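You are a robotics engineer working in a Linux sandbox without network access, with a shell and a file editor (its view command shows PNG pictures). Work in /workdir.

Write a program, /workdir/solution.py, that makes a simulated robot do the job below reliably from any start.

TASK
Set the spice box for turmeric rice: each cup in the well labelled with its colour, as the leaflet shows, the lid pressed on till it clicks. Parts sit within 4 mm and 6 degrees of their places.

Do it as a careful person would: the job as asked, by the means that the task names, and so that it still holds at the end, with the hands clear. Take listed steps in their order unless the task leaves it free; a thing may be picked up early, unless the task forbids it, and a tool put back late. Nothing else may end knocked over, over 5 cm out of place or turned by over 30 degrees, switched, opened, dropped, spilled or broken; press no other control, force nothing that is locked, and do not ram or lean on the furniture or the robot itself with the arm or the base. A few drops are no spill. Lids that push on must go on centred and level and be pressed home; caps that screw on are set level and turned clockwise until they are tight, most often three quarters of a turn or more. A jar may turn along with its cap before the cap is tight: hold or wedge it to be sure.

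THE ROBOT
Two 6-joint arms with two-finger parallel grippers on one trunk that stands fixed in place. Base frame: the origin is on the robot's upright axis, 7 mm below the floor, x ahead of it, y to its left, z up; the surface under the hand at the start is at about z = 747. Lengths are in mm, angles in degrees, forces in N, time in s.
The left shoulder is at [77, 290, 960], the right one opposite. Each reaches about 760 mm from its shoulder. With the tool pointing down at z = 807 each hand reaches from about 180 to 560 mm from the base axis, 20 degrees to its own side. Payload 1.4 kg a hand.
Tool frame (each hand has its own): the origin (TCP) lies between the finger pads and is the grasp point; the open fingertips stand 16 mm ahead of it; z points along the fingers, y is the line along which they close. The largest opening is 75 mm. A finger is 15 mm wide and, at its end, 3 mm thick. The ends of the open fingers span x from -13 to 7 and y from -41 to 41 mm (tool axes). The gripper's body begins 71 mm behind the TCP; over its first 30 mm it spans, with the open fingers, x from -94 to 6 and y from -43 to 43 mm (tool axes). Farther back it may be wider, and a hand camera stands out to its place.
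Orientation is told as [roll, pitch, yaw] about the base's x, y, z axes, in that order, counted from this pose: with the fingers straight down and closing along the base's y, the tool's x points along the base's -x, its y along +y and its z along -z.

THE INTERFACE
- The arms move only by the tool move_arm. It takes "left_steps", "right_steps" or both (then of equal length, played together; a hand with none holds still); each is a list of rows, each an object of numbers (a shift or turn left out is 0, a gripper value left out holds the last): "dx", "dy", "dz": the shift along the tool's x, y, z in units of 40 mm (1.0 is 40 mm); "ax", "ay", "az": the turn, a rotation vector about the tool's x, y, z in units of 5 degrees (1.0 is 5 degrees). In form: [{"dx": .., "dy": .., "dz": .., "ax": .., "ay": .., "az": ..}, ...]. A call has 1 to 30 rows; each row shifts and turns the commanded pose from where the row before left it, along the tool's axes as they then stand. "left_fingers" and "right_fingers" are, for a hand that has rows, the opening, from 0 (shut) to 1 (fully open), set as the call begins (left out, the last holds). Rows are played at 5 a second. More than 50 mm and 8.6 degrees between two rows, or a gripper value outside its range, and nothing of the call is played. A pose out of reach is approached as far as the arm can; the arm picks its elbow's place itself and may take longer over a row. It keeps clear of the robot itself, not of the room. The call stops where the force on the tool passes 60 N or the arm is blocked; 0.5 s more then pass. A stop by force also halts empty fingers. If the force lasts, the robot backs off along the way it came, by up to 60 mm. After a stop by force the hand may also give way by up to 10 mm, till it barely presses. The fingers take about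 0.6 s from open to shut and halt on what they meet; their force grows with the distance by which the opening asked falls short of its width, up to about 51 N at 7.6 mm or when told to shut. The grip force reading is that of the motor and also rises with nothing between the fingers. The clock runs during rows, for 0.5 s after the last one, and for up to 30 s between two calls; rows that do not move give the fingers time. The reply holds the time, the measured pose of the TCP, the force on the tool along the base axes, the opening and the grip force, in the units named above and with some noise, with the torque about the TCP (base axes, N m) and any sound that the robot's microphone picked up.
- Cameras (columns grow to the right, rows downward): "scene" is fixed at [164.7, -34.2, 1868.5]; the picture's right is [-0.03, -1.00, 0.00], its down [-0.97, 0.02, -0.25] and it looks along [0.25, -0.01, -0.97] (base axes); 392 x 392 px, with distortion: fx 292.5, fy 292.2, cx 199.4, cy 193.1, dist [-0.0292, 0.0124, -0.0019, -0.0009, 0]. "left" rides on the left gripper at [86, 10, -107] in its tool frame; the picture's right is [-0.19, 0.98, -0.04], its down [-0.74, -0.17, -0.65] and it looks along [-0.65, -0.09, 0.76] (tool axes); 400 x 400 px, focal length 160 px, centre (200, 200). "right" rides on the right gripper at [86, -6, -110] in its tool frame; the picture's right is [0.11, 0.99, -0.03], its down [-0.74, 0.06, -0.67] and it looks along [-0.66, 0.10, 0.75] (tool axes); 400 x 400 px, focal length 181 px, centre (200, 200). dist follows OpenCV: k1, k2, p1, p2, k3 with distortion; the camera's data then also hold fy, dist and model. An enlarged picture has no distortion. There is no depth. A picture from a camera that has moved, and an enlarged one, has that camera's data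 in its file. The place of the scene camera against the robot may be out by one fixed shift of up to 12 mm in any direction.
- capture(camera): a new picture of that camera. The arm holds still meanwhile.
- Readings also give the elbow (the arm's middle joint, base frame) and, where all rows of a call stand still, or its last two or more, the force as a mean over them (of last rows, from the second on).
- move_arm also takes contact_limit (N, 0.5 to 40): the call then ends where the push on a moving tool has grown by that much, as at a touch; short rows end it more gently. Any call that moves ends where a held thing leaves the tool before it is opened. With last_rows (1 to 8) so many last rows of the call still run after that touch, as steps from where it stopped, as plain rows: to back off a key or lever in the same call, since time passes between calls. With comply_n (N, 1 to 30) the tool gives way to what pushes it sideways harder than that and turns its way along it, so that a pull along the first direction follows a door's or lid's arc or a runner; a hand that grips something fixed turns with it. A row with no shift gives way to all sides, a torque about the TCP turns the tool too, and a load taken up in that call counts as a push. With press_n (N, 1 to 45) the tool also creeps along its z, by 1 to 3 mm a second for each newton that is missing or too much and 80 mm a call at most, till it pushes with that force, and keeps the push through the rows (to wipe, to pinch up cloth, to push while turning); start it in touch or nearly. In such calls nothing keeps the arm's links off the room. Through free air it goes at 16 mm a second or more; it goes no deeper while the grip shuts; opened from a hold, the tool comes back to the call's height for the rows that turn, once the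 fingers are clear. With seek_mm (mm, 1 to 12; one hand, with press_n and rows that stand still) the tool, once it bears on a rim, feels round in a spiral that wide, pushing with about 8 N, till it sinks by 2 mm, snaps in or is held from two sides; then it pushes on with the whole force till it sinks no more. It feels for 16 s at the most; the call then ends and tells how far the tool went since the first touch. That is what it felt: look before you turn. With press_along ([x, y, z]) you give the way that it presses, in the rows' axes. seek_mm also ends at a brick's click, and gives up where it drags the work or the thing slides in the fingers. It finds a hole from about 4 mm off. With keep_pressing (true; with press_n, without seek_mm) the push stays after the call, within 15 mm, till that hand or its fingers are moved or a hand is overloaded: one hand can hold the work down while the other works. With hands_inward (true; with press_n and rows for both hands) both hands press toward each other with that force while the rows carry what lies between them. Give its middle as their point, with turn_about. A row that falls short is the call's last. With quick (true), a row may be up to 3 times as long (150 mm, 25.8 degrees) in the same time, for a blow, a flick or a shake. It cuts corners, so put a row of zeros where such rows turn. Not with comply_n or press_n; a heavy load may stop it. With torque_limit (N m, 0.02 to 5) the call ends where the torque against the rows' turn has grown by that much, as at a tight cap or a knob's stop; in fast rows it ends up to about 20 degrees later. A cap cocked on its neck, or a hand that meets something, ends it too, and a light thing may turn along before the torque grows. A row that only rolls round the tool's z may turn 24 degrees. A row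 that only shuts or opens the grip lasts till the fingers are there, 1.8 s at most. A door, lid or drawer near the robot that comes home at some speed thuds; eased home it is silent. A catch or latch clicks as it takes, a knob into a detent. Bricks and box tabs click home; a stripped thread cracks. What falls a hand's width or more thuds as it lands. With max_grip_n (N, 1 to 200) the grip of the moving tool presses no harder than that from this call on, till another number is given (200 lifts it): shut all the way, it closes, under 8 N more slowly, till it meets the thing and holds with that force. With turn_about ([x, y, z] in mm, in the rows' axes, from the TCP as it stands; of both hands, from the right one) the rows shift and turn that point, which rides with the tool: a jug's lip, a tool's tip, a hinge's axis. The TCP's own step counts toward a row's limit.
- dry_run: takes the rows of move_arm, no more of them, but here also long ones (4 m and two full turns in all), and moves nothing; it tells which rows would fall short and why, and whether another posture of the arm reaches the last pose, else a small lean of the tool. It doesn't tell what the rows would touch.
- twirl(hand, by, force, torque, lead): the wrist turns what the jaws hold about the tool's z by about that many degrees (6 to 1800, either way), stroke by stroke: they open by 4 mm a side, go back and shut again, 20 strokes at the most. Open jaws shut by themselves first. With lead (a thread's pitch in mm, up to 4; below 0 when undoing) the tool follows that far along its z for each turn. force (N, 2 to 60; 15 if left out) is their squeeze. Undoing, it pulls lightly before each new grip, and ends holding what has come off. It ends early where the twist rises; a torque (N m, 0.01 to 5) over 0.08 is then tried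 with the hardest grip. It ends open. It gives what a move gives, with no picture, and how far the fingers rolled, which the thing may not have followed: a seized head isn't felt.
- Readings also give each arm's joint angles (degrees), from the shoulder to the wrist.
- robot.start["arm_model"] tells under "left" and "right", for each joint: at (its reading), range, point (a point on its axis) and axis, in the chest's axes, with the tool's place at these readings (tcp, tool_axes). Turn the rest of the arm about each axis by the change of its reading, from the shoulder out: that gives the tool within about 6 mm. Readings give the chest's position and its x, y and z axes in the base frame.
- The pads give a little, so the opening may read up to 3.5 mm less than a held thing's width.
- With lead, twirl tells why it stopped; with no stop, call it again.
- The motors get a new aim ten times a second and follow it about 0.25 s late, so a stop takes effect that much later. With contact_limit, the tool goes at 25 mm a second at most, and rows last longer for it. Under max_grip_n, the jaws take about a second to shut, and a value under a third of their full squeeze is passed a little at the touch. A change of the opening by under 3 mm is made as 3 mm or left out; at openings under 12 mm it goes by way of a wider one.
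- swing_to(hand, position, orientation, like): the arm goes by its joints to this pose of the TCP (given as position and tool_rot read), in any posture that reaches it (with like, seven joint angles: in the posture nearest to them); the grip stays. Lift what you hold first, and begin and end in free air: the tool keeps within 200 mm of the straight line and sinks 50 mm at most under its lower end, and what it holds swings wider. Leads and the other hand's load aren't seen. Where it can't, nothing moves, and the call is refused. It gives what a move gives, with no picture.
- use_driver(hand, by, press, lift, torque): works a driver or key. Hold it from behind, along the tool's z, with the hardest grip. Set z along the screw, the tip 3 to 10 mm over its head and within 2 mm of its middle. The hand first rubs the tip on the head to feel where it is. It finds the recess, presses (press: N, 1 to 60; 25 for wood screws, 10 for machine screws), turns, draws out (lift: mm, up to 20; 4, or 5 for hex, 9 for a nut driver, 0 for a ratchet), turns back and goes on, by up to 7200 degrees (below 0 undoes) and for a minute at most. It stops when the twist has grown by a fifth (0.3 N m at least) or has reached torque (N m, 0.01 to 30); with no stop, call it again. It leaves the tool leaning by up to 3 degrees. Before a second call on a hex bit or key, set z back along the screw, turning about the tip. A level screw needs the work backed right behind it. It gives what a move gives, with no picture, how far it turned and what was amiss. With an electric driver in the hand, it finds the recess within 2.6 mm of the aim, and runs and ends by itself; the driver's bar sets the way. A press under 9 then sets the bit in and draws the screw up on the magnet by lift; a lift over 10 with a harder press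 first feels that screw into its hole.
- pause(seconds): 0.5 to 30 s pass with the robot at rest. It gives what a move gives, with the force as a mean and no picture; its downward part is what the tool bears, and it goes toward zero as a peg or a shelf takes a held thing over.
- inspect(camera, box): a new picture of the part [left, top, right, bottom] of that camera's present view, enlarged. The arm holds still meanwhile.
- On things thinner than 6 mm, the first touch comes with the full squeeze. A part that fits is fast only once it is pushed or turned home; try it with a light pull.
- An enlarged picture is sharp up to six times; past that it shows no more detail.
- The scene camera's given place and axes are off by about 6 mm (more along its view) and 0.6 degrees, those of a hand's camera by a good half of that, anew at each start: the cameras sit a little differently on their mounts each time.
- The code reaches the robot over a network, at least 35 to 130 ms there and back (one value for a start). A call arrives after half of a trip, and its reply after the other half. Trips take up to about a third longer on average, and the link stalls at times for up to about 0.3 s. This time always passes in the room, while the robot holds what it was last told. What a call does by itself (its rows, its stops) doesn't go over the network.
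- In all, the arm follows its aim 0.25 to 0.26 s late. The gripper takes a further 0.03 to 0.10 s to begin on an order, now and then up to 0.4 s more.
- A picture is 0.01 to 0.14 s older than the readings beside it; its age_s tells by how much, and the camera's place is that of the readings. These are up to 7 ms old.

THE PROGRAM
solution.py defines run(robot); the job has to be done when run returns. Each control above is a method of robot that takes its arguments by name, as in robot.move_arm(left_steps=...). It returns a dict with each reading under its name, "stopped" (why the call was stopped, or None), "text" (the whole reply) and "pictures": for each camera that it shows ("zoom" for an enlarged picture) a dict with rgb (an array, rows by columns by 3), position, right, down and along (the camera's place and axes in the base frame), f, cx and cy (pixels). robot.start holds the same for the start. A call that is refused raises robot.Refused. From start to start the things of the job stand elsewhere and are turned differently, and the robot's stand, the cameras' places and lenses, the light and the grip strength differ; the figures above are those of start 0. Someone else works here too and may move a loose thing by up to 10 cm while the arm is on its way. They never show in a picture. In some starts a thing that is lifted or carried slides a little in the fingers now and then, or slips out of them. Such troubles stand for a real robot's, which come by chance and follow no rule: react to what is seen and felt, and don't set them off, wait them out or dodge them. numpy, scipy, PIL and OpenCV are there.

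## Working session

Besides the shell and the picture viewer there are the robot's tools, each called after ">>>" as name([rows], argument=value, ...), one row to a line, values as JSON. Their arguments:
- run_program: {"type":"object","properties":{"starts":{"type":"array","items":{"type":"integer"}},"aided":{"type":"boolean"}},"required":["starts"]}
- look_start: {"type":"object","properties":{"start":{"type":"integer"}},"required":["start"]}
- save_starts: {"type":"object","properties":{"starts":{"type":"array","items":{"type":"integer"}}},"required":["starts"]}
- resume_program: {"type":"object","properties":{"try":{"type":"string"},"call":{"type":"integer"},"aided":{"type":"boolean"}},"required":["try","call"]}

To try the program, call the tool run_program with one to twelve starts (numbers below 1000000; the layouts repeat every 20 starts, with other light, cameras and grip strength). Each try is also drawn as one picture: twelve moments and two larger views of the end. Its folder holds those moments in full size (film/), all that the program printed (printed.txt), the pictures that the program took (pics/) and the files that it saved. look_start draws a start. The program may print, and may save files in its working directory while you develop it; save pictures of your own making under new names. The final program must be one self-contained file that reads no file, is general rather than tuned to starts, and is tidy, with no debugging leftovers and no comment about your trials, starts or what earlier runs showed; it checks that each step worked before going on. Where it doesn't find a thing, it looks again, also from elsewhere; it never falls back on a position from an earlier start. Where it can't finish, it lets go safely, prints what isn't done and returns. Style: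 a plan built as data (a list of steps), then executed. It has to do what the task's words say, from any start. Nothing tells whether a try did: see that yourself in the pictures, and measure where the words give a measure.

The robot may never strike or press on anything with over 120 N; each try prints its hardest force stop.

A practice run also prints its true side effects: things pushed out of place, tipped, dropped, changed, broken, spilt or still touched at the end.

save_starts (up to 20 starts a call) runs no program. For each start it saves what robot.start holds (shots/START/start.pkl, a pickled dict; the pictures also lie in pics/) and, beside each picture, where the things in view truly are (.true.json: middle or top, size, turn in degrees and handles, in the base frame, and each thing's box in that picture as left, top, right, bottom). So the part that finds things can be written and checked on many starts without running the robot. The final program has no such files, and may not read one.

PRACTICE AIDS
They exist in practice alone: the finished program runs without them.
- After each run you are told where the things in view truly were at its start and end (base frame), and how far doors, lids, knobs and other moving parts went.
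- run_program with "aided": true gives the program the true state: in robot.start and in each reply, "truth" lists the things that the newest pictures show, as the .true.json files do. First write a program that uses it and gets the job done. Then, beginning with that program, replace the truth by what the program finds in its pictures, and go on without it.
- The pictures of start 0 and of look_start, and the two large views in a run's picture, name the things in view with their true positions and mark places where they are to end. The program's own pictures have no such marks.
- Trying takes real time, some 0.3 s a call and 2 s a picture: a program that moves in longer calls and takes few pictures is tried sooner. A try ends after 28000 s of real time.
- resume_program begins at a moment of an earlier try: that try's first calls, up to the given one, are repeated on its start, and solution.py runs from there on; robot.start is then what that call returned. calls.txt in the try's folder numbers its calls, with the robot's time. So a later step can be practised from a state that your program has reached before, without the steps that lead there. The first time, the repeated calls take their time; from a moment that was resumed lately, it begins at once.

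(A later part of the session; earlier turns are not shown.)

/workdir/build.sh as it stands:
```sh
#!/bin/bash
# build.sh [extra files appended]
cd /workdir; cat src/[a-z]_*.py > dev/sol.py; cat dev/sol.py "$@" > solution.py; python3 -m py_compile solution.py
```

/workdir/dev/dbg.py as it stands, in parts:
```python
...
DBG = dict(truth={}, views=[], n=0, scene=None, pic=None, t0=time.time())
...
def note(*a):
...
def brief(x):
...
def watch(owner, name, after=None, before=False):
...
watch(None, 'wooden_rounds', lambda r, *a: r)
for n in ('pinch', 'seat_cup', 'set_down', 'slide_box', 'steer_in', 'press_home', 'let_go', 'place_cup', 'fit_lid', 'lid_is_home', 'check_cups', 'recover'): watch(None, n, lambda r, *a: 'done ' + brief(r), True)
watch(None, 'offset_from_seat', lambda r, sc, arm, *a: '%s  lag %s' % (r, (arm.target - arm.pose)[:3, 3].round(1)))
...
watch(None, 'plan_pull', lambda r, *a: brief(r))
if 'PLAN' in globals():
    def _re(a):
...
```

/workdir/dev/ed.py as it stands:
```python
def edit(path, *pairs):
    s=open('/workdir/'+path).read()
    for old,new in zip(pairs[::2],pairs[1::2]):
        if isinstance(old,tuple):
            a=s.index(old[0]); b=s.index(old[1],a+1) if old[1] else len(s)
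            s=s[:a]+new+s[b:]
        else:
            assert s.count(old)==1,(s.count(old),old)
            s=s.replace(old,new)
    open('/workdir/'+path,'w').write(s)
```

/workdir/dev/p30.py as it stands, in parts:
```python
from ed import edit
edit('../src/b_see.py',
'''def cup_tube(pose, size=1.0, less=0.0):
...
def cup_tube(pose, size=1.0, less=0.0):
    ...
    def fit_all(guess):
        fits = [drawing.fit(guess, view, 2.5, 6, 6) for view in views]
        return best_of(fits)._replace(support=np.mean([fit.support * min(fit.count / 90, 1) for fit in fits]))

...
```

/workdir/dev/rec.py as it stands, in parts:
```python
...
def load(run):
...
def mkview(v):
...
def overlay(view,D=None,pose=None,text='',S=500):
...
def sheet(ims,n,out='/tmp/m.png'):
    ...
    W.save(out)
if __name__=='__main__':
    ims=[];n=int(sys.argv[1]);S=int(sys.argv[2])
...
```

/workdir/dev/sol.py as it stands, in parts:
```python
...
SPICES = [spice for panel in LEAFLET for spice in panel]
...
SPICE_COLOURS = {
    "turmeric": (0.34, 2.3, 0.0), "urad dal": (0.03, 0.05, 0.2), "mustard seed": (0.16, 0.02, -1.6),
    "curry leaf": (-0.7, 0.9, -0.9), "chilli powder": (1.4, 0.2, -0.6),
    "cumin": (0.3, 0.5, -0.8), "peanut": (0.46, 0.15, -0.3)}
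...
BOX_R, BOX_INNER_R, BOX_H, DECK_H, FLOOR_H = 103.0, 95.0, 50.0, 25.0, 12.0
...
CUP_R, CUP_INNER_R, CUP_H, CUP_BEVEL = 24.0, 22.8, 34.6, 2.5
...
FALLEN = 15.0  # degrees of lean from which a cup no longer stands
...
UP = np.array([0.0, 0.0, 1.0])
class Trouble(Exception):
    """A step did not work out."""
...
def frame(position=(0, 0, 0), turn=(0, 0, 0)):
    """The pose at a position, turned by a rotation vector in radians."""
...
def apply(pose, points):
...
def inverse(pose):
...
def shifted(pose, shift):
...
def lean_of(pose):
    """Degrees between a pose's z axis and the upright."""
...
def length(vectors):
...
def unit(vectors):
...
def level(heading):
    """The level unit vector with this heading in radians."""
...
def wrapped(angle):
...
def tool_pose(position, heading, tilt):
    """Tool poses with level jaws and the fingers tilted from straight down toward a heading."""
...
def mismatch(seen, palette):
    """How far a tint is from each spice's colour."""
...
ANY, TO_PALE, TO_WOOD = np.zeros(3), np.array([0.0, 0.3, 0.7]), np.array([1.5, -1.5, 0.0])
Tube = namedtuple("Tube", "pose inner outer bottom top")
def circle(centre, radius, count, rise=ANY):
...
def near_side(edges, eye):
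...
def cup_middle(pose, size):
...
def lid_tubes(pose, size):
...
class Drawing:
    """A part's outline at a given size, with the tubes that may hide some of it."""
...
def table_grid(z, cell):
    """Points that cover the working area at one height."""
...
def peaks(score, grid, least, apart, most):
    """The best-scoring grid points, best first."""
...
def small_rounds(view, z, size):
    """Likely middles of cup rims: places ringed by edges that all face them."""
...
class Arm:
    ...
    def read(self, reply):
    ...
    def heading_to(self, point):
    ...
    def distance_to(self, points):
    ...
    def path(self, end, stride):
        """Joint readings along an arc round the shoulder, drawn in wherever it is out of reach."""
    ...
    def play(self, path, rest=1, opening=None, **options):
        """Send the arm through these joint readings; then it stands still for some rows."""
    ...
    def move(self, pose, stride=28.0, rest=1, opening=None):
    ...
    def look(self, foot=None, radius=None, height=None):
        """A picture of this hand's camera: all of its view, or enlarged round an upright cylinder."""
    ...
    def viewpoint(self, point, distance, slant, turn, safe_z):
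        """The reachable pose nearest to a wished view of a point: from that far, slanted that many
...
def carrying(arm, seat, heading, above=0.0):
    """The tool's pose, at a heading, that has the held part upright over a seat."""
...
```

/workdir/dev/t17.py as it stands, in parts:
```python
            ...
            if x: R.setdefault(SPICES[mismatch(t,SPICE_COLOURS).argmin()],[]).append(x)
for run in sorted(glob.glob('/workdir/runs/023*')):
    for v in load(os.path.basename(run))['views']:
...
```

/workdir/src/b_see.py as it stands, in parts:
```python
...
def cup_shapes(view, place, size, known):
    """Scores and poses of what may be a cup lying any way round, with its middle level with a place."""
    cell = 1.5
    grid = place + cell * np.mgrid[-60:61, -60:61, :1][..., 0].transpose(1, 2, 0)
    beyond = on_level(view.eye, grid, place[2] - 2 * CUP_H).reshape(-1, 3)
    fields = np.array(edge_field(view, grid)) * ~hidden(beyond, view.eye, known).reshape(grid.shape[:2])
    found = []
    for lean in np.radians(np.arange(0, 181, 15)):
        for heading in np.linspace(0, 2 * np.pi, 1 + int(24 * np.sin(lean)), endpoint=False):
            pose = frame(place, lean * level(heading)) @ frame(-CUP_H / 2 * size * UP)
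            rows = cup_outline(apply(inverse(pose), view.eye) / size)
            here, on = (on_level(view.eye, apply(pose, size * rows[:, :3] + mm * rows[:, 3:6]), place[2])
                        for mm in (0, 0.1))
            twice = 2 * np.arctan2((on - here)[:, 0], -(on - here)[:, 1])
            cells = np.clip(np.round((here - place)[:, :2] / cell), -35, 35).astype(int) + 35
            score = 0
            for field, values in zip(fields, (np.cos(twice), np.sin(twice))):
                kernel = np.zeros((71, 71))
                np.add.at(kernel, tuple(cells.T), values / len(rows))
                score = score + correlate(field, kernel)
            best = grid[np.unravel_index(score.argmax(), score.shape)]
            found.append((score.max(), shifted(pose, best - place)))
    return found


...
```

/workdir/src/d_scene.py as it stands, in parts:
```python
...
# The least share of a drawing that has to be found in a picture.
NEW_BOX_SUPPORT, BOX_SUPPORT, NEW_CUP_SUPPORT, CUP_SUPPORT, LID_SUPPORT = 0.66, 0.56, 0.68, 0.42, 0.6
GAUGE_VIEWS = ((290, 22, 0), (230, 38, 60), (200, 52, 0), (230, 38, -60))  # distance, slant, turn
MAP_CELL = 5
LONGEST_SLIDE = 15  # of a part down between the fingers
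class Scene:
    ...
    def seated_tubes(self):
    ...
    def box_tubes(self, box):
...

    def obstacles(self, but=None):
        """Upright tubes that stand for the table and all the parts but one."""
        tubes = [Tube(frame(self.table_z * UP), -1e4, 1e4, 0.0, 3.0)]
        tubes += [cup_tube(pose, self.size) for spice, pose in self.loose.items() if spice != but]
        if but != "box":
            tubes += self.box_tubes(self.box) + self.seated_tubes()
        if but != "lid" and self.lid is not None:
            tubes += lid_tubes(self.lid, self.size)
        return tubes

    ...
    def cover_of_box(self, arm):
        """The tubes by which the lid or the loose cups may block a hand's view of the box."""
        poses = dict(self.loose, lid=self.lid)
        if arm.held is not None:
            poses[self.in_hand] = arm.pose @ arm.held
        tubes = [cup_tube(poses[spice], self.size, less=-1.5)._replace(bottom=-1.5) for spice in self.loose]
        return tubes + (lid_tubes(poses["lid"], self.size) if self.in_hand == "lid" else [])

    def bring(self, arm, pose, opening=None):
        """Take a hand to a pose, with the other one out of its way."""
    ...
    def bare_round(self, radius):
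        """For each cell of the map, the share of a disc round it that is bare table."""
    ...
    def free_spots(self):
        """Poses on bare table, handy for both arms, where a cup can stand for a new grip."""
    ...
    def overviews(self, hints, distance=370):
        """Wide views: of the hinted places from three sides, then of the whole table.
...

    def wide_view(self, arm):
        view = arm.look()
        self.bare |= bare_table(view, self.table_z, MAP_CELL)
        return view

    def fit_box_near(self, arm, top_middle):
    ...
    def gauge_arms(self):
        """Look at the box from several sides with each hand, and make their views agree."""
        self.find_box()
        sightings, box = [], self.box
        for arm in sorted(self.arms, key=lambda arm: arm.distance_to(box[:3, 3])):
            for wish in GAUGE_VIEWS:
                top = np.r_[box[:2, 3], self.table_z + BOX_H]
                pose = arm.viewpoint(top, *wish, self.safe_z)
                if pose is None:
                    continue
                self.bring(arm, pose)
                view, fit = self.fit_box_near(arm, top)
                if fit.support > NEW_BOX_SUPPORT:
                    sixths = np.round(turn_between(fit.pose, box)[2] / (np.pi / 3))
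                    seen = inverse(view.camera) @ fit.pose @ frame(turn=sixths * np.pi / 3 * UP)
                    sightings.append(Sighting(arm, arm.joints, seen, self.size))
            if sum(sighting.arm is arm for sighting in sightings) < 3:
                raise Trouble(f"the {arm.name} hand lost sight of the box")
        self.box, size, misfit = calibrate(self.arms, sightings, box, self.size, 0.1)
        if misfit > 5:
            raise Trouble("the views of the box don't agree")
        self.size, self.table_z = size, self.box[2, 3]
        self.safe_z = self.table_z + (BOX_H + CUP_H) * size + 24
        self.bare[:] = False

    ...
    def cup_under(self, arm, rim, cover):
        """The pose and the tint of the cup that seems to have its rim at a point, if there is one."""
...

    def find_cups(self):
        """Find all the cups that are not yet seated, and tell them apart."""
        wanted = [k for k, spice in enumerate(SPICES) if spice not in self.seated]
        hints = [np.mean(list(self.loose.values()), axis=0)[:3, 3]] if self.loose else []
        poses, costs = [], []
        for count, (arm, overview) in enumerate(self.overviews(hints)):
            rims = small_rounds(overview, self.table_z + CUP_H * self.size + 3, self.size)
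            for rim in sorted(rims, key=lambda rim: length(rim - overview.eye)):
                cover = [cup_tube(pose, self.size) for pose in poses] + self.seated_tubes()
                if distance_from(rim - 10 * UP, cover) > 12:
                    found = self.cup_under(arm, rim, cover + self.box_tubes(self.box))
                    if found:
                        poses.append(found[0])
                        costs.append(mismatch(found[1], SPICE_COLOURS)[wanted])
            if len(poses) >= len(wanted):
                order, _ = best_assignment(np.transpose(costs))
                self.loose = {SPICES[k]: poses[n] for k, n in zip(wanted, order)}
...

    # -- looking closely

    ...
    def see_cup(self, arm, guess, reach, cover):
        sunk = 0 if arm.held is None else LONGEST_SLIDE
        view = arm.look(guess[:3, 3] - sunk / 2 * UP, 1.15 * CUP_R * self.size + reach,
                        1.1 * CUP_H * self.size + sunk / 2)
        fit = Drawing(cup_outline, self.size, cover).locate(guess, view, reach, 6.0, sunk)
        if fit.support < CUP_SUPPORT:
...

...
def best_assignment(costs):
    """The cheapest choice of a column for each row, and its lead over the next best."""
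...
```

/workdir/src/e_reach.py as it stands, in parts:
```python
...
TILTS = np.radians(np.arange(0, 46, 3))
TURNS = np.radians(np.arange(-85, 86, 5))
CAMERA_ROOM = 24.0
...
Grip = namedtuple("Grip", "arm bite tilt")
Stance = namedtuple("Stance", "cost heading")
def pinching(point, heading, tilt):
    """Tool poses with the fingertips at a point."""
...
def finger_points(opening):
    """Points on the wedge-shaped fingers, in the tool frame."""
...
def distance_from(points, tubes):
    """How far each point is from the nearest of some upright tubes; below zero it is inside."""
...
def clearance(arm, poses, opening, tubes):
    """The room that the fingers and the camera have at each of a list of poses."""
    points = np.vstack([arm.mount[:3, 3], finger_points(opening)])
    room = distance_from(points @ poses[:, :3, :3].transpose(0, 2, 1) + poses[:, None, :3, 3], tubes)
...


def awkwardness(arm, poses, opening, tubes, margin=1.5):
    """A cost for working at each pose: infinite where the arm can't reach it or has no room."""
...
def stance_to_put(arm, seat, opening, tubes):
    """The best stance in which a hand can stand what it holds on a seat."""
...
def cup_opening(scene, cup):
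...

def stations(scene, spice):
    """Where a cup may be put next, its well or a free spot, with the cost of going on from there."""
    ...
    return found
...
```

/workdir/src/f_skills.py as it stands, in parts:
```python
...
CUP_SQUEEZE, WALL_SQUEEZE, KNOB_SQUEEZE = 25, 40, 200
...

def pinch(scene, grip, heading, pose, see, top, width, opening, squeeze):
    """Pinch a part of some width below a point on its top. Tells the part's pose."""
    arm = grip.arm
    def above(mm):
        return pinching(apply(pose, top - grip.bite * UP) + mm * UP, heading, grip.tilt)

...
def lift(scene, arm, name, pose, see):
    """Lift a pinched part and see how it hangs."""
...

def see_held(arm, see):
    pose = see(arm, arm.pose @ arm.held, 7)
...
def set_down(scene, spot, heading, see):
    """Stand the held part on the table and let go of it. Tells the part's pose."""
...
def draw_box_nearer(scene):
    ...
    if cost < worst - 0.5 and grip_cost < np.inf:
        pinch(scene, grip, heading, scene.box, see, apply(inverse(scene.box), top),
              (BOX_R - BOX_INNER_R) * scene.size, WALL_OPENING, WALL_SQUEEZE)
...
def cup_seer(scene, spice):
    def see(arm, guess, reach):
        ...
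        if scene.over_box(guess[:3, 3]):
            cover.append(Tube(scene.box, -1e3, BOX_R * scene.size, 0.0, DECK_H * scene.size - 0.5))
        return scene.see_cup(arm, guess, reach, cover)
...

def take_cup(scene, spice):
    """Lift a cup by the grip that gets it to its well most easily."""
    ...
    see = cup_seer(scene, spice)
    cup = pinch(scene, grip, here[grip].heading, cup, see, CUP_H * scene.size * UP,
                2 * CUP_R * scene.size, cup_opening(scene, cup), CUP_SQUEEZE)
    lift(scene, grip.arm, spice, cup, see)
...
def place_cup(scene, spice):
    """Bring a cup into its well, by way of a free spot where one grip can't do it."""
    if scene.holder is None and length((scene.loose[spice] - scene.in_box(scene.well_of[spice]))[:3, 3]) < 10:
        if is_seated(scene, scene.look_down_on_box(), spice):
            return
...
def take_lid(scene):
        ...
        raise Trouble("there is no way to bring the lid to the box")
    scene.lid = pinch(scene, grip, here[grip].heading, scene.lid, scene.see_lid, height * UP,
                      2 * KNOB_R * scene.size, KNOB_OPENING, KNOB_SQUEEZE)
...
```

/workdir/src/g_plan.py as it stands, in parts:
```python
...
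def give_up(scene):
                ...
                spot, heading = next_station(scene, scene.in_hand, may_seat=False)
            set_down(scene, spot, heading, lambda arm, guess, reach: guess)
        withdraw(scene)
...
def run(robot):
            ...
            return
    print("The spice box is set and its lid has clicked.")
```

```bash
cd /workdir/dev && sed -i "s#'\.\./src#'src#" p30.py && python3 p30.py && cat > p31.py <<'EOF'
from ed import edit
edit('src/d_scene.py',
('NEW_BOX_SUPPORT, BOX_SUPPORT, NEW_CUP', 'MAP_CELL = 5'),
'''NEW_BOX_SUPPORT, BOX_SUPPORT, LID_SUPPORT = 0.66, 0.56, 0.6
NEW_CUP_SUPPORT, FALLEN_CUP_SUPPORT, CUP_SUPPORT = 0.68, 0.6, 0.42
ROUND_VIEWS = ((290, 22, 0), (230, 38, 60), (200, 52, 0), (230, 38, -60))  # distance, slant, turn
''',
'''    def obstacles(self, but=None):''',
'''    def deck_tube(self):
        return Tube(self.box, -1e3, BOX_R * self.size, 0.0, DECK_H * self.size - 0.5)

    def obstacles(self, but=None):''',
'''    def wide_view(self, arm):''',
'''    def go_round(self, arm, point):
        """Bring a hand to one view of a point after the other."""
        for wish in ROUND_VIEWS:
            pose = arm.viewpoint(point, *wish, self.safe_z)
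            if pose is not None:
                self.bring(arm, pose)
                yield pose

    def wide_view(self, arm):''',
('''            for wish in GAUGE_VIEWS:''', '''                view, fit = self.fit_box_near(arm, top)'''),
'''            for _ in self.go_round(arm, top):
''',
'''        sightings, box = [], self.box
''', '''        sightings, box, top = [], self.box, np.r_[self.box[:2, 3], self.table_z + BOX_H]
''',
('    def find_cups(self):', '    # -- looking closely'),
'''    def missed_place(self, poses):
        """Where to look for more cups than those at these poses."""
        tubes = [cup_tube(pose, self.size) for pose in poses]
        missed = [pose for pose in self.loose.values() if distance_from(pose[:3, 3], tubes) > 0]
        return np.r_[np.mean(missed or poses or [self.box], axis=0)[:2, 3], self.table_z]

    def standing_cups(self, wanted):
        """The poses and tints of the loose cups that stand, searched for till there are enough."""
        hints = [self.missed_place([])] if self.loose else []
        poses, tints = [], []
        for count, (arm, overview) in enumerate(self.overviews(hints)):
            rims = small_rounds(overview, self.table_z + CUP_H * self.size + 3, self.size)
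            for rim in sorted(rims, key=lambda rim: length(rim - overview.eye)):
                cover = [cup_tube(pose, self.size) for pose in poses] + self.seated_tubes()
                if distance_from(rim - 10 * UP, cover) > 12:
                    found = self.cup_under(arm, rim, cover + self.box_tubes(self.box))
                    if found:
                        poses.append(found[0])
                        tints.append(found[1])
            if len(poses) >= wanted:
                break
            if count == 0:
                hints.append(self.missed_place(poses))
        return poses, tints

    def fallen_cup(self, poses):
        """Search what is not bare table, outward from where a cup is missed, for one that has fallen."""
        grid, start = table_grid(self.table_z, MAP_CELL), self.missed_place(poses)
        known = [cup_tube(pose, self.size) for pose in poses] + self.seated_tubes()
        score = self.bare_round(3 * CUP_R) - self.bare_round(CUP_R / 2) - length(grid - start) / 400
        score[(distance_from(grid, known + lid_tubes(self.lid, self.size)) < 15) | self.bare] = -1.0
        for place in [start] + peaks(score, grid, -0.8, 70, 12):
            arm = min(self.arms, key=lambda arm: arm.distance_to(place))
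            views = [arm.look(place, 85, 60) for _ in self.go_round(arm, place + CUP_H * UP)]
            fit = fit_fallen_cup(views, place, self.size, known, self.box_tubes(self.box) + [self.deck_tube()])
            if len(views) > 2 and fit.support > FALLEN_CUP_SUPPORT:
                return fit.pose
        raise Trouble("a cup was not found")

    def find_cups(self):
        """Find all the cups that are not yet seated, and tell them apart; a fallen one is the one left over."""
        wanted = [k for k, spice in enumerate(SPICES) if spice not in self.seated]
        poses, tints = self.standing_cups(len(wanted))
        costs = [mismatch(seen, SPICE_COLOURS)[wanted] for seen in tints]
        while len(poses) < len(wanted):
            poses.append(self.fallen_cup(poses))
            costs.append(np.zeros(len(wanted)))
        order, _ = best_assignment(np.transpose(costs))
        self.loose = {SPICES[k]: poses[n] for k, n in zip(wanted, order)}

''',
'''cup_tube(poses[spice], self.size, less=-1.5)._replace(bottom=-1.5) for''', '''cup_tube(poses[spice], self.size, less=-1.5) for''',
'''        view = arm.look(guess[:3, 3] - sunk / 2 * UP, 1.15 * CUP_R * self.size + reach,
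                        1.1 * CUP_H * self.size + sunk / 2)
''', '''        view = arm.look(cup_middle(guess, self.size) - (CUP_H * self.size + sunk) / 2 * UP,
                        1.15 * CUP_R * self.size + reach, 1.1 * CUP_H * self.size + sunk / 2)
''')
edit('src/e_reach.py',
'''TURNS = np.radians''', '''WIDE_TILTS = np.radians(np.arange(-33, 46, 3))
TURNS = np.radians''',
'''    """The room that the fingers and the camera have at each of a list of poses."""
    points = np.vstack([arm.mount[:3, 3], finger_points(opening)])''',
'''    """The room that the gripper and its camera have at each of a list of poses."""
    points = np.vstack([arm.mount[:3, 3], finger_points(opening), *product((6, -44, -94), (-45, 0, 45), [-71])])''',
'''def stations(scene, spice):''',
'''def grip_on_fallen(scene, spice):
    """The grip across a fallen cup that lets the wrist turn its mouth up farthest, with its stance."""
    cup = scene.loose[spice]
    middle, axis = cup_middle(cup, scene.size), cup[:3, 2]
    options = []
    for arm in scene.arms:
        headings, tilts = np.meshgrid(arm.heading_to(middle) + TURNS, WIDE_TILTS)
        poses = pinching(beyond_axis(scene, cup, headings, tilts), headings, tilts)
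        upright = tilts + np.arctan2(level(headings) @ axis, axis[2])
        lean_left = np.abs(wrapped(upright[..., None] - WIDE_TILTS)).min(axis=-1)
        askew = np.abs(poses[..., :3, 1] @ axis)
        costs = awkwardness(arm, poses, cup_opening(scene, cup), scene.obstacles(but=spice), margin=0.0)
        costs += 10 * np.maximum(lean_left - 0.3, 0) + np.where(askew < 0.15, 10 * askew, np.inf)
        best = np.unravel_index(costs.argmin(), costs.shape)
        options.append((Grip(arm, 1.5 * CUP_R, tilts[best]), Stance(costs[best], headings[best])))
    return min(options, key=lambda option: option[1].cost)


def beyond_axis(scene, cup, heading, tilt):
    """The point for the fingertips at which the pads lie across a cup's axis."""
    fingers, axis = tool_pose(0, heading, tilt)[..., :3, 2], cup[:3, 2]
    return cup_middle(cup, scene.size) + 8 * (fingers - (fingers @ axis)[..., None] * axis)


def stations(scene, spice):''')
edit('src/f_skills.py',
'''def pinch(scene, grip, heading, pose, see, top, width, opening, squeeze):
    """Pinch a part of some width below a point on its top. Tells the part's pose."""''',
'''def pinch(scene, grip, heading, pose, see, point, width, opening, squeeze):
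    """Pinch a part of some width with the fingertips at one of its points. Tells the part's pose."""''',
'apply(pose, top - grip.bite * UP) + mm', 'apply(pose, point) + mm',
'apply(inverse(scene.box), top),', 'apply(inverse(scene.box), top - grip.bite * UP),',
'see, CUP_H * scene.size * UP,\n', 'see, (CUP_H * scene.size - grip.bite) * UP,\n',
'scene.see_lid, height * UP,', 'scene.see_lid, (height - grip.bite) * UP,',
'cover.append(Tube(scene.box, -1e3, BOX_R * scene.size, 0.0, DECK_H * scene.size - 0.5))', 'cover.append(scene.deck_tube())',
'''def take_cup(scene, spice):''',
'''def take_fallen_cup(scene, spice):
    cup, see = scene.loose[spice], cup_seer(scene, spice)
    grip, stance = grip_on_fallen(scene, spice)
    if stance.cost == np.inf:
        raise Trouble("there is no way to grip the fallen cup")
    point = apply(inverse(cup), beyond_axis(scene, cup, stance.heading, grip.tilt))
    cup = pinch(scene, grip, stance.heading, cup, see, point, 2 * CUP_R * scene.size,
                cup_opening(scene, cup), CUP_SQUEEZE)
    lift(scene, grip.arm, spice, cup, see)


def set_down_mouth_up(scene, spice):
    """Put the cup in hand on a free spot, as nearly upright as the wrist can turn it."""
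    arm, options = scene.holder, []
    cup, tubes = arm.held, scene.obstacles(but=spice)
    for spot, tilt in product(scene.free_spots(), WIDE_TILTS):
        tool = tool_pose(0, 0, tilt)
        lean = np.radians(lean_of(tool @ cup))
        down = (CUP_R * np.sin(lean) + CUP_H / 2 * abs(np.cos(lean))) * scene.size
        arm.held = inverse(tool) @ frame(cup_middle(tool @ cup, scene.size) - down * UP)
        stance = stance_to_put(arm, spot, cup_opening(scene, spot), tubes)
        options.append((stance.cost + 10 * lean, spot, stance.heading, arm.held))
    cost, spot, heading, arm.held = min(options, key=lambda option: option[0])
    scene.loose[spice] = set_down(scene, spot, heading, unseen)


def right_fallen_cups(scene):
    """Stand up the cups that have fallen over; one that is upside down takes two turns."""
    for _ in range(5):
        fallen = [spice for spice, cup in scene.loose.items() if lean_of(cup) > FALLEN]
        if not fallen:
            return
        if scene.holder is None:
            take_fallen_cup(scene, fallen[0])
        set_down_mouth_up(scene, scene.in_hand)
        scene.find_cups()
    raise Trouble("a fallen cup could not be stood up")


def take_cup(scene, spice):''',
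'''def see_held(arm, see):''', '''def unseen(arm, guess, reach):
    return guess


def see_held(arm, see):''',
'''    """Bring a cup into its well, by way of a free spot where one grip can't do it."""
''', '''    """Bring a cup into its well, by way of a free spot where one grip can't do it."""
    right_fallen_cups(scene)
''')
edit('src/g_plan.py', 'lambda arm, guess, reach: guess)', 'unseen)')
EOF
python3 p31.py && cd .. && ./build.sh && cd dev && cat > t16.py <<'EOF'
from rec import *
import time
from multiprocessing import Pool
def job(vs):
    cv2.setNumThreads(1)
    v=vs[-1];size=v['size'];name=v['spice']+' cup'
    truth={'spice box':vs[0]['boxt']}
    for x in vs: truth.update(x['truth'])
    if name not in truth: return
    T=truth[name];box=v['box'];off=box[:3,3]+BOX_H/2*size*UP-truth['spice box']['centre']
    if length(np.subtract(T['centre'],v['tile'])[:2])>60: return
    views=[mkview(x) for x in vs]
    known=[cup_tube(frame(x['centre']+off,(np.radians(x['tilt']),0,0))@frame(-CUP_H/2*size*UP),size) for n,x in truth.items() if n.endswith(' cup') and x is not T]
    cover=[Tube(box,BOX_INNER_R*size,BOX_R*size,0,BOX_H*size),Tube(box,-1e3,BOX_R*size,0,DECK_H*size-.5)]
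    f=fit_fallen_cup(views,v['tile'],size,known,cover);D=Drawing(cup_outline,size,known+cover)
    e=cup_middle(f.pose,size)-T['centre']-off
    bad=abs(lean_of(f.pose)-T['tilt'])>12 or length(e)>18
    line='%s %s %d/%.0f %.2f'%(v['run'][-3:],v['spice'][:4],T['tilt'],lean_of(f.pose),f.support)
    return line+(' BAD %s'%e.round() if bad else ''),[overlay(o,D,D.fit(f.pose,o).pose,line[:8],250) for o in views] if bad else [],(vs,f.pose,[tuple(t) for t in known+cover],bad)
if __name__=='__main__':
    J=[]
    for run in sorted(glob.glob('/workdir/runs/023*')):
        d=load(os.path.basename(run));V=[dict(v,boxt=d['truth']['spice box']) for v in d['views'] if 'tile' in v]
        J+=[[v for v in V if v['spice']==s] for s in SPICES if any(v['spice']==s for v in V)]
    ims=[];K=[]
    for r in Pool(2).imap(job,J):
        if r: print(r[0],end='; ');ims+=r[1];K.append(r[2])
    pickle.dump(K,open('/tmp/fallen.pkl','wb'))
    if ims: sheet(ims[:16],4)
EOF
export OMP_NUM_THREADS=1 OPENBLAS_NUM_THREADS=1; time python3 t16.py
```

```text
101 turm 180/179 0.74; 101 urad 90/91 0.77; 101 must 0/0 0.78; 101 curr 90/90 0.78; 101 chil 146/147 0.69; 101 cumi 41/41 0.75; 101 pean 96/95 0.61; 102 turm 180/179 0.71; 102 urad 90/91 0.76; 102 must 0/0 0.66; 102 curr 180/180 0.75; 102 chil 180/179 0.75; 102 cumi 39/39 0.70; 102 pean 53/56 0.63; 103 urad 90/89 0.72; 103 curr 0/0 0.71; 103 chil 180/180 0.73; 103 cumi 0/0 0.73; 103 pean 83/169 0.43 BAD [-1. -4.  0.]; 105 must 90/90 0.78; 105 curr 180/179 0.62; 105 chil 0/1 0.88; 105 cumi 180/180 0.67; 105 pean 165/165 0.75; 109 turm 90/90 0.71; 109 urad 0/1 0.82; 109 curr 180/179 0.75; 109 chil 180/179 0.70; 109 cumi 0/0 0.71; 110 turm 180/179 0.68; 110 urad 90/90 0.74; 110 must 88/89 0.68; 110 curr 0/0 0.98; 110 chil 48/49 0.80; 110 cumi 180/54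 0.48 BAD [11. 97. 21.]; 110 pean 84/40 0.56 BAD [ 88.  47. -17.]; 
real	3m37.280s
user	6m59.083s
sys	0m2.955s
```

```bash
cd /workdir/dev && cat > t18.py <<'EOF'
from rec import *
K=pickle.load(open('/tmp/fallen.pkl','rb'))
K=[([mkview(x) for x in vs],vs[0]['size'],p,[Tube(*t) for t in c]) for vs,p,c,bad in K if not bad]
def mk(hz,sr,heel_below):
    def cup_outline(eye):
        rim, heel = circle(CUP_H * UP, CUP_R, 72), circle(hz * UP, CUP_R, 60)
        if eye[2] > CUP_H:
            parts = [circle(CUP_H * UP, CUP_INNER_R, 72, TO_PALE), rim, near_side(heel, eye)]
        else:
            sole = circle(0 * UP, CUP_R - sr, 60)
            parts = [near_side(rim, eye)]+([near_side(heel, eye)] if heel_below==1 else [heel] if heel_below==2 and eye[2]<0 else [])+[sole if eye[2] < 0 else near_side(sole, eye)]
        spread = np.arccos(CUP_R / max(length(eye[:2]), CUP_R))
        for outward in level(np.arctan2(eye[1], eye[0]) + np.array([-spread, spread])):
            parts.append([np.r_[CUP_R * outward + z * UP, UP, outward, ANY, 0.0] for z in np.linspace(3, CUP_H - 3, 8)])
        return np.vstack(parts)
    return cup_outline
for a in ((2.5,2.5,1),(2.5,1.5,1),(2.5,.7,1),(1.5,1.5,1),(4,2.5,1),(4,1.2,1),(2.5,1.5,0),(2.5,.7,0),(2.5,2.5,0),(2.5,1.5,2),(2.5,3.5,0)):
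    sol.cup_outline=mk(*a)
    S=np.array([np.mean([Drawing(sol.cup_outline,size,c).fit(p,v,2.5,6,6).support for v in views]) for views,size,p,c in K if lean_of(p)>80])
    print(a,'%.3f %.3f'%(S.mean(),S.min()))
EOF
python3 t18.py
```

```text
(2.5, 2.5, 1) 0.729 0.638
(2.5, 1.5, 1) 0.688 0.591
(2.5, 0.7, 1) 0.669 0.567
(1.5, 1.5, 1) 0.660 0.596
(4, 2.5, 1) 0.780 0.598
(4, 1.2, 1) 0.658 0.607
(2.5, 1.5, 0) 0.729 0.672
(2.5, 0.7, 0) 0.713 0.608
(2.5, 2.5, 0) 0.824 0.699
(2.5, 1.5, 2) 0.674 0.566
(2.5, 3.5, 0) 0.821 0.699
```

View /tmp/m.png

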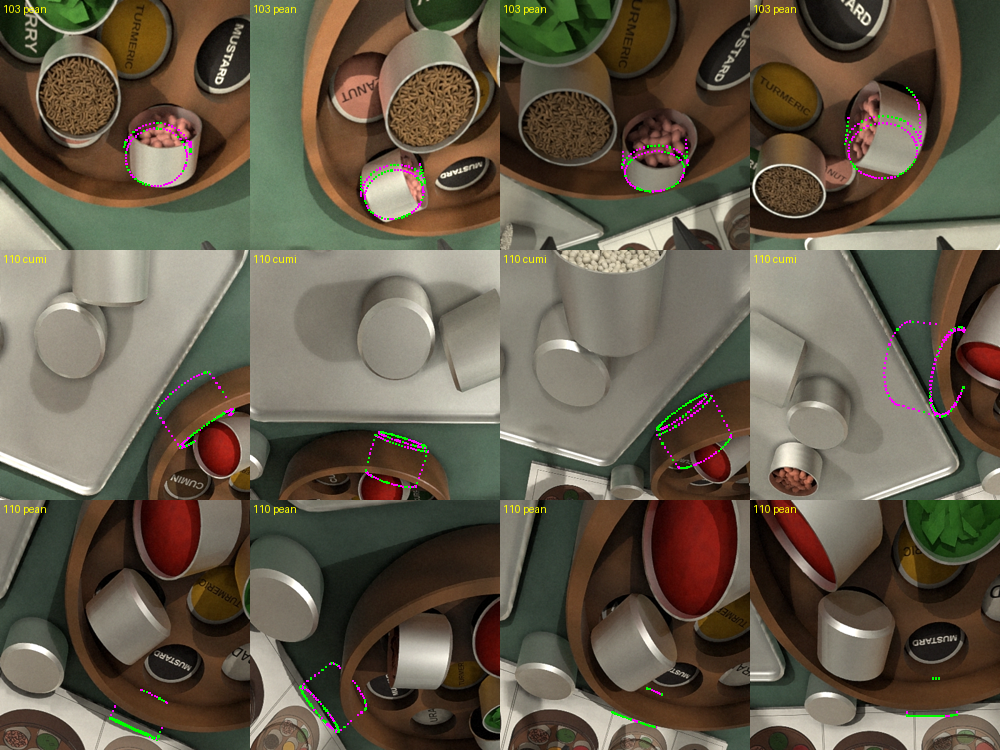

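```bash
cd /workdir/dev && cat > p32.py <<'EOF'
from ed import edit
edit('src/b_see.py',
('    rim, heel = circle(CUP_H * UP, CUP_R, 72)', '    spread = np.arccos(CUP_R'),
'''    rim, sole = circle(CUP_H * UP, CUP_R, 72), circle(0 * UP, CUP_R - CUP_BEVEL, 72)
    if eye[2] > CUP_H:
        parts = [rim, circle(CUP_H * UP, CUP_INNER_R, 72, TO_PALE),
                 near_side(circle(CUP_BEVEL * UP, CUP_R, 60), eye)]
    else:
        parts = [near_side(rim, eye), sole if eye[2] < 0 else near_side(sole, eye)]
''',
'''            cells = np.clip(np.round((here - place)''', '''            shares = length(on - here) / length(on - here).sum()
            cells = np.clip(np.round((here - place)''',
'values / len(rows))', 'values * shares)',
'min(fit.count / 90, 1)', 'min(fit.count / 70, 1)')
EOF
python3 p32.py; cd .. && ./build.sh && cd dev; export OMP_NUM_THREADS=1 OPENBLAS_NUM_THREADS=1; python3 t16.py; echo; echo "--- with the cup itself masked (false alarms)"; sed -e "s/ and x is not T//" -e "s#/tmp/fallen.pkl#/tmp/f2.pkl#" -e "s/return line+.*/return '%.2f'%f.support,[],0/" t16.py > t16b.py; python3 t16b.py
```

```text
101 turm 180/178 0.86; 101 urad 90/90 0.87; 101 must 0/0 0.78; 101 curr 90/90 0.78; 101 chil 146/146 0.84; 101 cumi 41/41 0.75; 101 pean 96/95 0.68; 102 turm 180/179 0.81; 102 urad 90/89 0.89; 102 must 0/0 0.71; 102 curr 180/180 0.81; 102 chil 180/179 0.83; 102 cumi 39/39 0.72; 102 pean 53/56 0.65; 103 urad 90/89 0.72; 103 curr 0/0 0.71; 103 chil 180/179 0.77; 103 cumi 0/0 0.73; 103 pean 83/83 0.58; 105 must 90/90 0.89; 105 curr 180/179 0.72; 105 chil 0/1 0.87; 105 cumi 180/179 0.87; 105 pean 165/164 0.87; 109 turm 90/90 0.71; 109 urad 0/1 0.82; 109 curr 180/179 0.84; 109 chil 180/179 0.84; 109 cumi 0/0 0.72; 110 turm 180/179 0.68; 110 urad 90/90 0.74; 110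 must 88/88 0.84; 110 curr 0/0 0.98; 110 chil 48/49 0.81; 110 cumi 180/122 0.53 BAD [39. 70. 28.]; 110 pean 84/83 0.82; 
--- with the cup itself masked (false alarms)
0.60; 0.47; 0.52; 0.48; 0.46; 0.49; 0.43; 0.59; 0.41; 0.48; 0.48; 0.44; 0.51; 0.49; 0.45; 0.52; 0.59; 0.57; 0.61; 0.51; 0.48; 0.54; 0.49; 0.43; 0.53; 0.54; 0.47; 0.41; 0.48; 0.56; 0.52; 0.44; 0.46; 0.45; 0.53; 0.62; 
```

```bash
cd /workdir && sed -i 's/CUP_SUPPORT = 0.68, 0.6, 0.42/CUP_SUPPORT = 0.68, 0.64, 0.42/' src/d_scene.py && python3 - <<'EOF'
s=open('dev/dbg.py').read()
s=s.replace("'check_cups', 'recover')","'check_cups', 'recover', 'set_down_mouth_up', 'take_fallen_cup')")
s=s.replace("if 'PLAN' in globals():","""watch(None, 'fit_fallen_cup', lambda r, v, p, size, *a: '%d views at %s: sup %.2f ' % (len(v), p.round(), r.support) + ('' if r.pose is None else 'middle %s lean %.0f' % (cup_middle(r.pose, size).round(), lean_of(r.pose))))
watch(None, 'grip_on_fallen', lambda r, *a: brief(r))
if 'PLAN' in globals():""")
open('dev/dbg.py','w').write(s)
EOF
cat > dev/e12.py <<'EOF'

_hover = hover_over_seat
DROPS = dict(done=set())
def hover_over_seat(scene, arm, foot, heading, see, heights):
    rng = DROPS.setdefault('rng', np.random.default_rng(int(abs(scene.box[0, 3]) * 100)))
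    which = DROPS.setdefault('which', {SPICES[0], SPICES[rng.integers(1, 4)], SPICES[rng.integers(4, 7)], 'lid'})
    name = scene.in_hand
    if name in which and name not in DROPS['done']:
        DROPS['done'].add(name)
        if name == SPICES[0]:
            p = min((q[:3, 3] for n, q in scene.loose.items() if n != name), key=arm.distance_to) + rng.uniform(20, 42) * level(rng.uniform(0, 7))
        elif name == 'lid':
            p = scene.box[:3, 3] + rng.uniform(20, 170) * unit((scene.lid - scene.box)[:3, 3])
        else:
            p = scene.box[:3, 3] + rng.uniform(40, 120) * level(arm.heading_to(scene.box[:3, 3]) + np.pi + rng.uniform(-1.3, 1.3))
        scene.bring(arm, carrying(arm, frame(np.r_[p[:2], scene.table_z + (80 if name == 'lid' else 72) * scene.size]), arm.heading_to(p)))
        arm.play([], 4, 75.0, max_grip_n=200); arm.move(shifted(arm.target, 40 * UP)); arm.play([], 3, 0.0)
        arm.look(); t = DBG['truth'].get(name + ' cup' if name != 'lid' else 'spice box lid', {})
        note('DROPPED', name, t.get('centre'), t.get('tilt')); print('DROP', name, t.get('tilt'))
        raise Trouble('test')
    _hover(scene, arm, foot, heading, see, heights)
_print = print
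def print(*a, **k):
    if 'file' in k: _print(*a, **k)
    else: _print(' '.join(map(str, a)).replace(' cup in its well', '').replace('put the ', '')[:70])
EOF
./build.sh dev/dbg.py dev/e12.py
```

```text
(no output)
```

>>> run_program(starts=[101,105,110,107], aided=true)

```text
start 101: the program ran to its end; ended at 1331 s after 1321 calls; force stops 0; side effects: none; picture: runs/024_start101/film.png
truly, at the start (base frame, mm): spice box middle [456.0, 39.0, 773.0], turned 97.0 degrees; turmeric cup middle [593.0, -215.0, 769.0], turned 9.0 degrees; mustard seed cup middle [483.0, -258.0, 769.0], turned -135.0 degrees; urad dal cup middle [416.0, -177.0, 769.0], turned -173.0 degrees; chilli powder cup middle [395.0, -336.0, 769.0], turned -45.0 degrees; curry leaf cup middle [465.0, -353.0, 769.0], turned 166.0 degrees; peanut cup middle [415.0, -241.0, 769.0], turned 45.0 degrees; cumin cup middle [576.0, -341.0, 769.0], turned 159.0 degrees; spice box lid middle [560.0, 361.0, 769.0], turned -109.0 degrees; napkin middle [433.0, -545.0, 769.0], its own corners [[436.0, -526.0, 747.0], [409.0, -642.0, 754.0], [443.0, -663.0, 747.0], [525.0, -439.0, 747.0]], 30% lying open; spice cup tray middle [494.0, -265.0, 752.0], turned -100.0 degrees
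truly, at the end (base frame, mm): spice box middle [456.0, 39.0, 773.0], turned 97.0 degrees; turmeric cup middle [457.0, 39.0, 777.0], turned 67.0 degrees; mustard seed cup middle [388.0, 30.0, 777.0], turned -114.0 degrees; urad dal cup middle [430.0, -25.0, 777.0], turned 177.0 degrees; chilli powder cup middle [498.0, -16.0, 777.0], turned -66.0 degrees; curry leaf cup middle [525.0, 48.0, 777.0], turned -166.0 degrees; peanut cup middle [483.0, 103.0, 777.0], turned 74.0 degrees; cumin cup middle [414.0, 94.0, 777.0], turned -141.0 degrees; spice box lid middle [456.0, 39.0, 818.0], turned -149.0 degrees; napkin middle [433.0, -545.0, 769.0], its own corners [[436.0, -526.0, 747.0], [409.0, -642.0, 754.0], [443.0, -663.0, 747.0], [525.0, -439.0, 747.0]], 30% lying open; spice cup tray middle [494.0, -265.0, 752.0], turned -100.0 degrees
DROP turmeric 90
turmeric: test
solution.py:1357: RuntimeWarning: invalid value encountered in arccos
  tilt = np.degrees(np.arccos(-poses[..., 2, 2]))
DROP urad dal 98
urad dal: test
DROP cumin 0
cumin: test
press the lid on till it clicks: the left arm was stopped: stopped in 
DROP lid 6
press the lid on till it clicks: test
The spice box is set and its lid has clicked.

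start 105: the program ran to its end; ended at 1999 s after 2085 calls; force stops 0; side effects: none; picture: runs/024_start105/film.png
truly, at the start (base frame, mm): spice box middle [466.0, 34.0, 758.0], turned -38.0 degrees; turmeric cup middle [513.0, -267.0, 754.0], turned 57.0 degrees; mustard seed cup middle [512.0, -349.0, 754.0], turned 67.0 degrees; urad dal cup middle [421.0, -277.0, 754.0], turned -39.0 degrees; chilli powder cup middle [412.0, -196.0, 754.0], turned -21.0 degrees; curry leaf cup middle [570.0, -381.0, 754.0], turned 126.0 degrees; peanut cup middle [565.0, -189.0, 754.0], turned 33.0 degrees; cumin cup middle [396.0, -341.0, 754.0], turned 115.0 degrees; spice box lid middle [561.0, 341.0, 755.0], turned 62.0 degrees; napkin middle [424.0, -537.0, 756.0], its own corners [[428.0, -518.0, 734.0], [395.0, -633.0, 742.0], [428.0, -655.0, 734.0], [520.0, -436.0, 734.0]], 30% lying open; spice cup tray middle [498.0, -273.0, 739.0], turned -94.0 degrees
truly, at the end (base frame, mm): spice box middle [466.0, 33.0, 758.0], turned -38.0 degrees; turmeric cup middle [467.0, 33.0, 762.0], turned 132.0 degrees; mustard seed cup middle [504.0, 84.0, 762.0], turned -155.0 degrees; urad dal cup middle [441.0, 92.0, 762.0], turned 42.0 degrees; chilli powder cup middle [404.0, 42.0, 762.0], turned 138.0 degrees; curry leaf cup middle [427.0, -16.0, 762.0], turned -167.0 degrees; peanut cup middle [490.0, -25.0, 762.0], turned 117.0 degrees; cumin cup middle [529.0, 24.0, 762.0], turned 141.0 degrees; spice box lid middle [466.0, 33.0, 799.0], turned 23.0 degrees; napkin middle [424.0, -537.0, 756.0], its own corners [[428.0, -518.0, 734.0], [395.0, -633.0, 742.0], [428.0, -655.0, 734.0], [520.0, -436.0, 734.0]], 30% lying open; spice cup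 tray middle [498.0, -273.0, 739.0], turned -94.0 degrees
DROP turmeric 180
turmeric: test
solution.py:1357: RuntimeWarning: invalid value encountered in arccos
  tilt = np.degrees(np.arccos(-poses[..., 2, 2]))
DROP mustard seed 90
mustard seed: test
mustard seed: the left arm was stopped: stopped in row 6 (left hand): 
curry leaf: the right arm was stopped: stopped in row 7 (right hand): 
DROP chilli powder 180
chilli powder: test
chilli powder: the right arm was stopped: stopped in row 6 (right hand
DROP lid 19
press the lid on till it clicks: test
The spice box is set and its lid has clicked.

start 110: the program ran to its end; ended at 3639 s after 2678 calls; force stops 0; side effects: none; picture: runs/024_start110/film.png
truly, at the start (base frame, mm): spice box middle [542.0, -22.0, 755.0], turned -91.0 degrees; turmeric cup middle [415.0, -224.0, 751.0], turned 125.0 degrees; mustard seed cup middle [544.0, -326.0, 751.0], turned 34.0 degrees; urad dal cup middle [438.0, -163.0, 751.0], turned 153.0 degrees; chilli powder cup middle [389.0, -310.0, 751.0], turned 160.0 degrees; curry leaf cup middle [453.0, -340.0, 751.0], turned 152.0 degrees; peanut cup middle [494.0, -267.0, 751.0], turned -180.0 degrees; cumin cup middle [569.0, -175.0, 751.0], turned -154.0 degrees; spice box lid middle [576.0, 233.0, 752.0], turned -31.0 degrees; spice cup tray middle [483.0, -259.0, 736.0], turned -100.0 degrees; napkin middle [391.0, -568.0, 753.0], its own corners [[396.0, -550.0, 731.0], [360.0, -664.0, 738.0], [393.0, -687.0, 731.0], [489.0, -469.0, 731.0]], 30% lying open
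truly, at the end (base frame, mm): spice box middle [542.0, -22.0, 755.0], turned -91.0 degrees; turmeric cup middle [541.0, -23.0, 759.0], turned 99.0 degrees; mustard seed cup middle [605.0, -23.0, 759.0], turned 65.0 degrees; urad dal cup middle [574.0, 32.0, 759.0], turned 167.0 degrees; chilli powder cup middle [511.0, 32.0, 759.0], turned -140.0 degrees; curry leaf cup middle [478.0, -22.0, 759.0], turned 166.0 degrees; peanut cup middle [494.0, -267.0, 751.0], turned -180.0 degrees; cumin cup middle [501.0, 21.0, 793.0], turned -111.0 degrees; spice box lid middle [576.0, 233.0, 752.0], turned -31.0 degrees; napkin middle [392.0, -568.0, 751.0], its own corners [[397.0, -553.0, 731.0], [350.0, -666.0, 740.0], [394.0, -688.0, 731.0], [489.0, -462.0, 731.0]], 32% lying open; spice cup tray middle [483.0, -259.0, 736.0], turned -100.0 degrees
DROP turmeric 178
turmeric: test
solution.py:1357: RuntimeWarning: invalid value encountered in arccos
  tilt = np.degrees(np.arccos(-poses[..., 2, 2]))
turmeric: the fingers did not get round the part
turmeric: the fingers did not get round the part
DROP urad dal 36
urad dal: test
cumin: the cup is not where it was
DROP cumin 0
cumin: test
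cumin: a cup was not found
cumin: a cup was not found
cumin: there is no way to grip the fallen cup
cumin: the cup is not where it was
cumin: there is no way to grip the fallen cup
Not done: cumin; peanut; check all the cups; press the lid on till it

start 107: the program ran to its end; ended at 2294 s after 1927 calls; force stops 0; side effects: none; picture: runs/024_start107/film.png
truly, at the start (base frame, mm): spice box middle [498.0, 128.0, 764.0], turned -9.0 degrees; turmeric cup middle [405.0, -242.0, 761.0], turned 101.0 degrees; mustard seed cup middle [568.0, -289.0, 761.0], turned -87.0 degrees; urad dal cup middle [432.0, -112.0, 761.0], turned 78.0 degrees; chilli powder cup middle [572.0, -135.0, 761.0], turned -57.0 degrees; curry leaf cup middle [412.0, -174.0, 761.0], turned 120.0 degrees; peanut cup middle [469.0, -258.0, 761.0], turned -133.0 degrees; cumin cup middle [520.0, -177.0, 761.0], turned 169.0 degrees; spice box lid middle [674.0, 389.0, 761.0], turned -90.0 degrees; napkin middle [497.0, -500.0, 763.0], its own corners [[499.0, -481.0, 740.0], [479.0, -598.0, 748.0], [515.0, -617.0, 740.0], [582.0, -389.0, 740.0]], 30% lying open; spice cup tray middle [507.0, -183.0, 746.0], turned -100.0 degrees
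truly, at the end (base frame, mm): spice box middle [498.0, 128.0, 764.0], turned -9.0 degrees; turmeric cup middle [498.0, 128.0, 768.0], turned -164.0 degrees; mustard seed cup middle [508.0, 187.0, 768.0], turned -64.0 degrees; urad dal cup middle [451.0, 167.0, 768.0], turned 104.0 degrees; chilli powder cup middle [441.0, 106.0, 768.0], turned 39.0 degrees; curry leaf cup middle [489.0, 66.0, 768.0], turned 153.0 degrees; peanut cup middle [547.0, 88.0, 768.0], turned -74.0 degrees; cumin cup middle [556.0, 150.0, 768.0], turned -101.0 degrees; spice box lid middle [570.0, 234.0, 793.0], turned -105.0 degrees; napkin middle [497.0, -500.0, 763.0], its own corners [[499.0, -481.0, 740.0], [479.0, -598.0, 748.0], [515.0, -617.0, 740.0], [582.0, -389.0, 740.0]], 30% lying open; spice cup tray middle [507.0, -183.0, 746.0], turned -100.0 degrees
DROP turmeric 57
turmeric: test
solution.py:1357: RuntimeWarning: invalid value encountered in arccos
  tilt = np.degrees(np.arccos(-poses[..., 2, 2]))
DROP curry leaf 180
curry leaf: test
DROP chilli powder 180
chilli powder: test
DROP lid 22
press the lid on till it clicks: test
press the lid on till it clicks: the lid is not where it was
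press the lid on till it clicks: the lid is not where it was
press the lid on till it clicks: the lid is not where it was
press the lid on till it clicks: the lid is not where it was
press the lid on till it clicks: the lid is not where it was
press the lid on till it clicks: the lid is not where it was
Not done: press the lid on till it clicks; take the hands away
```

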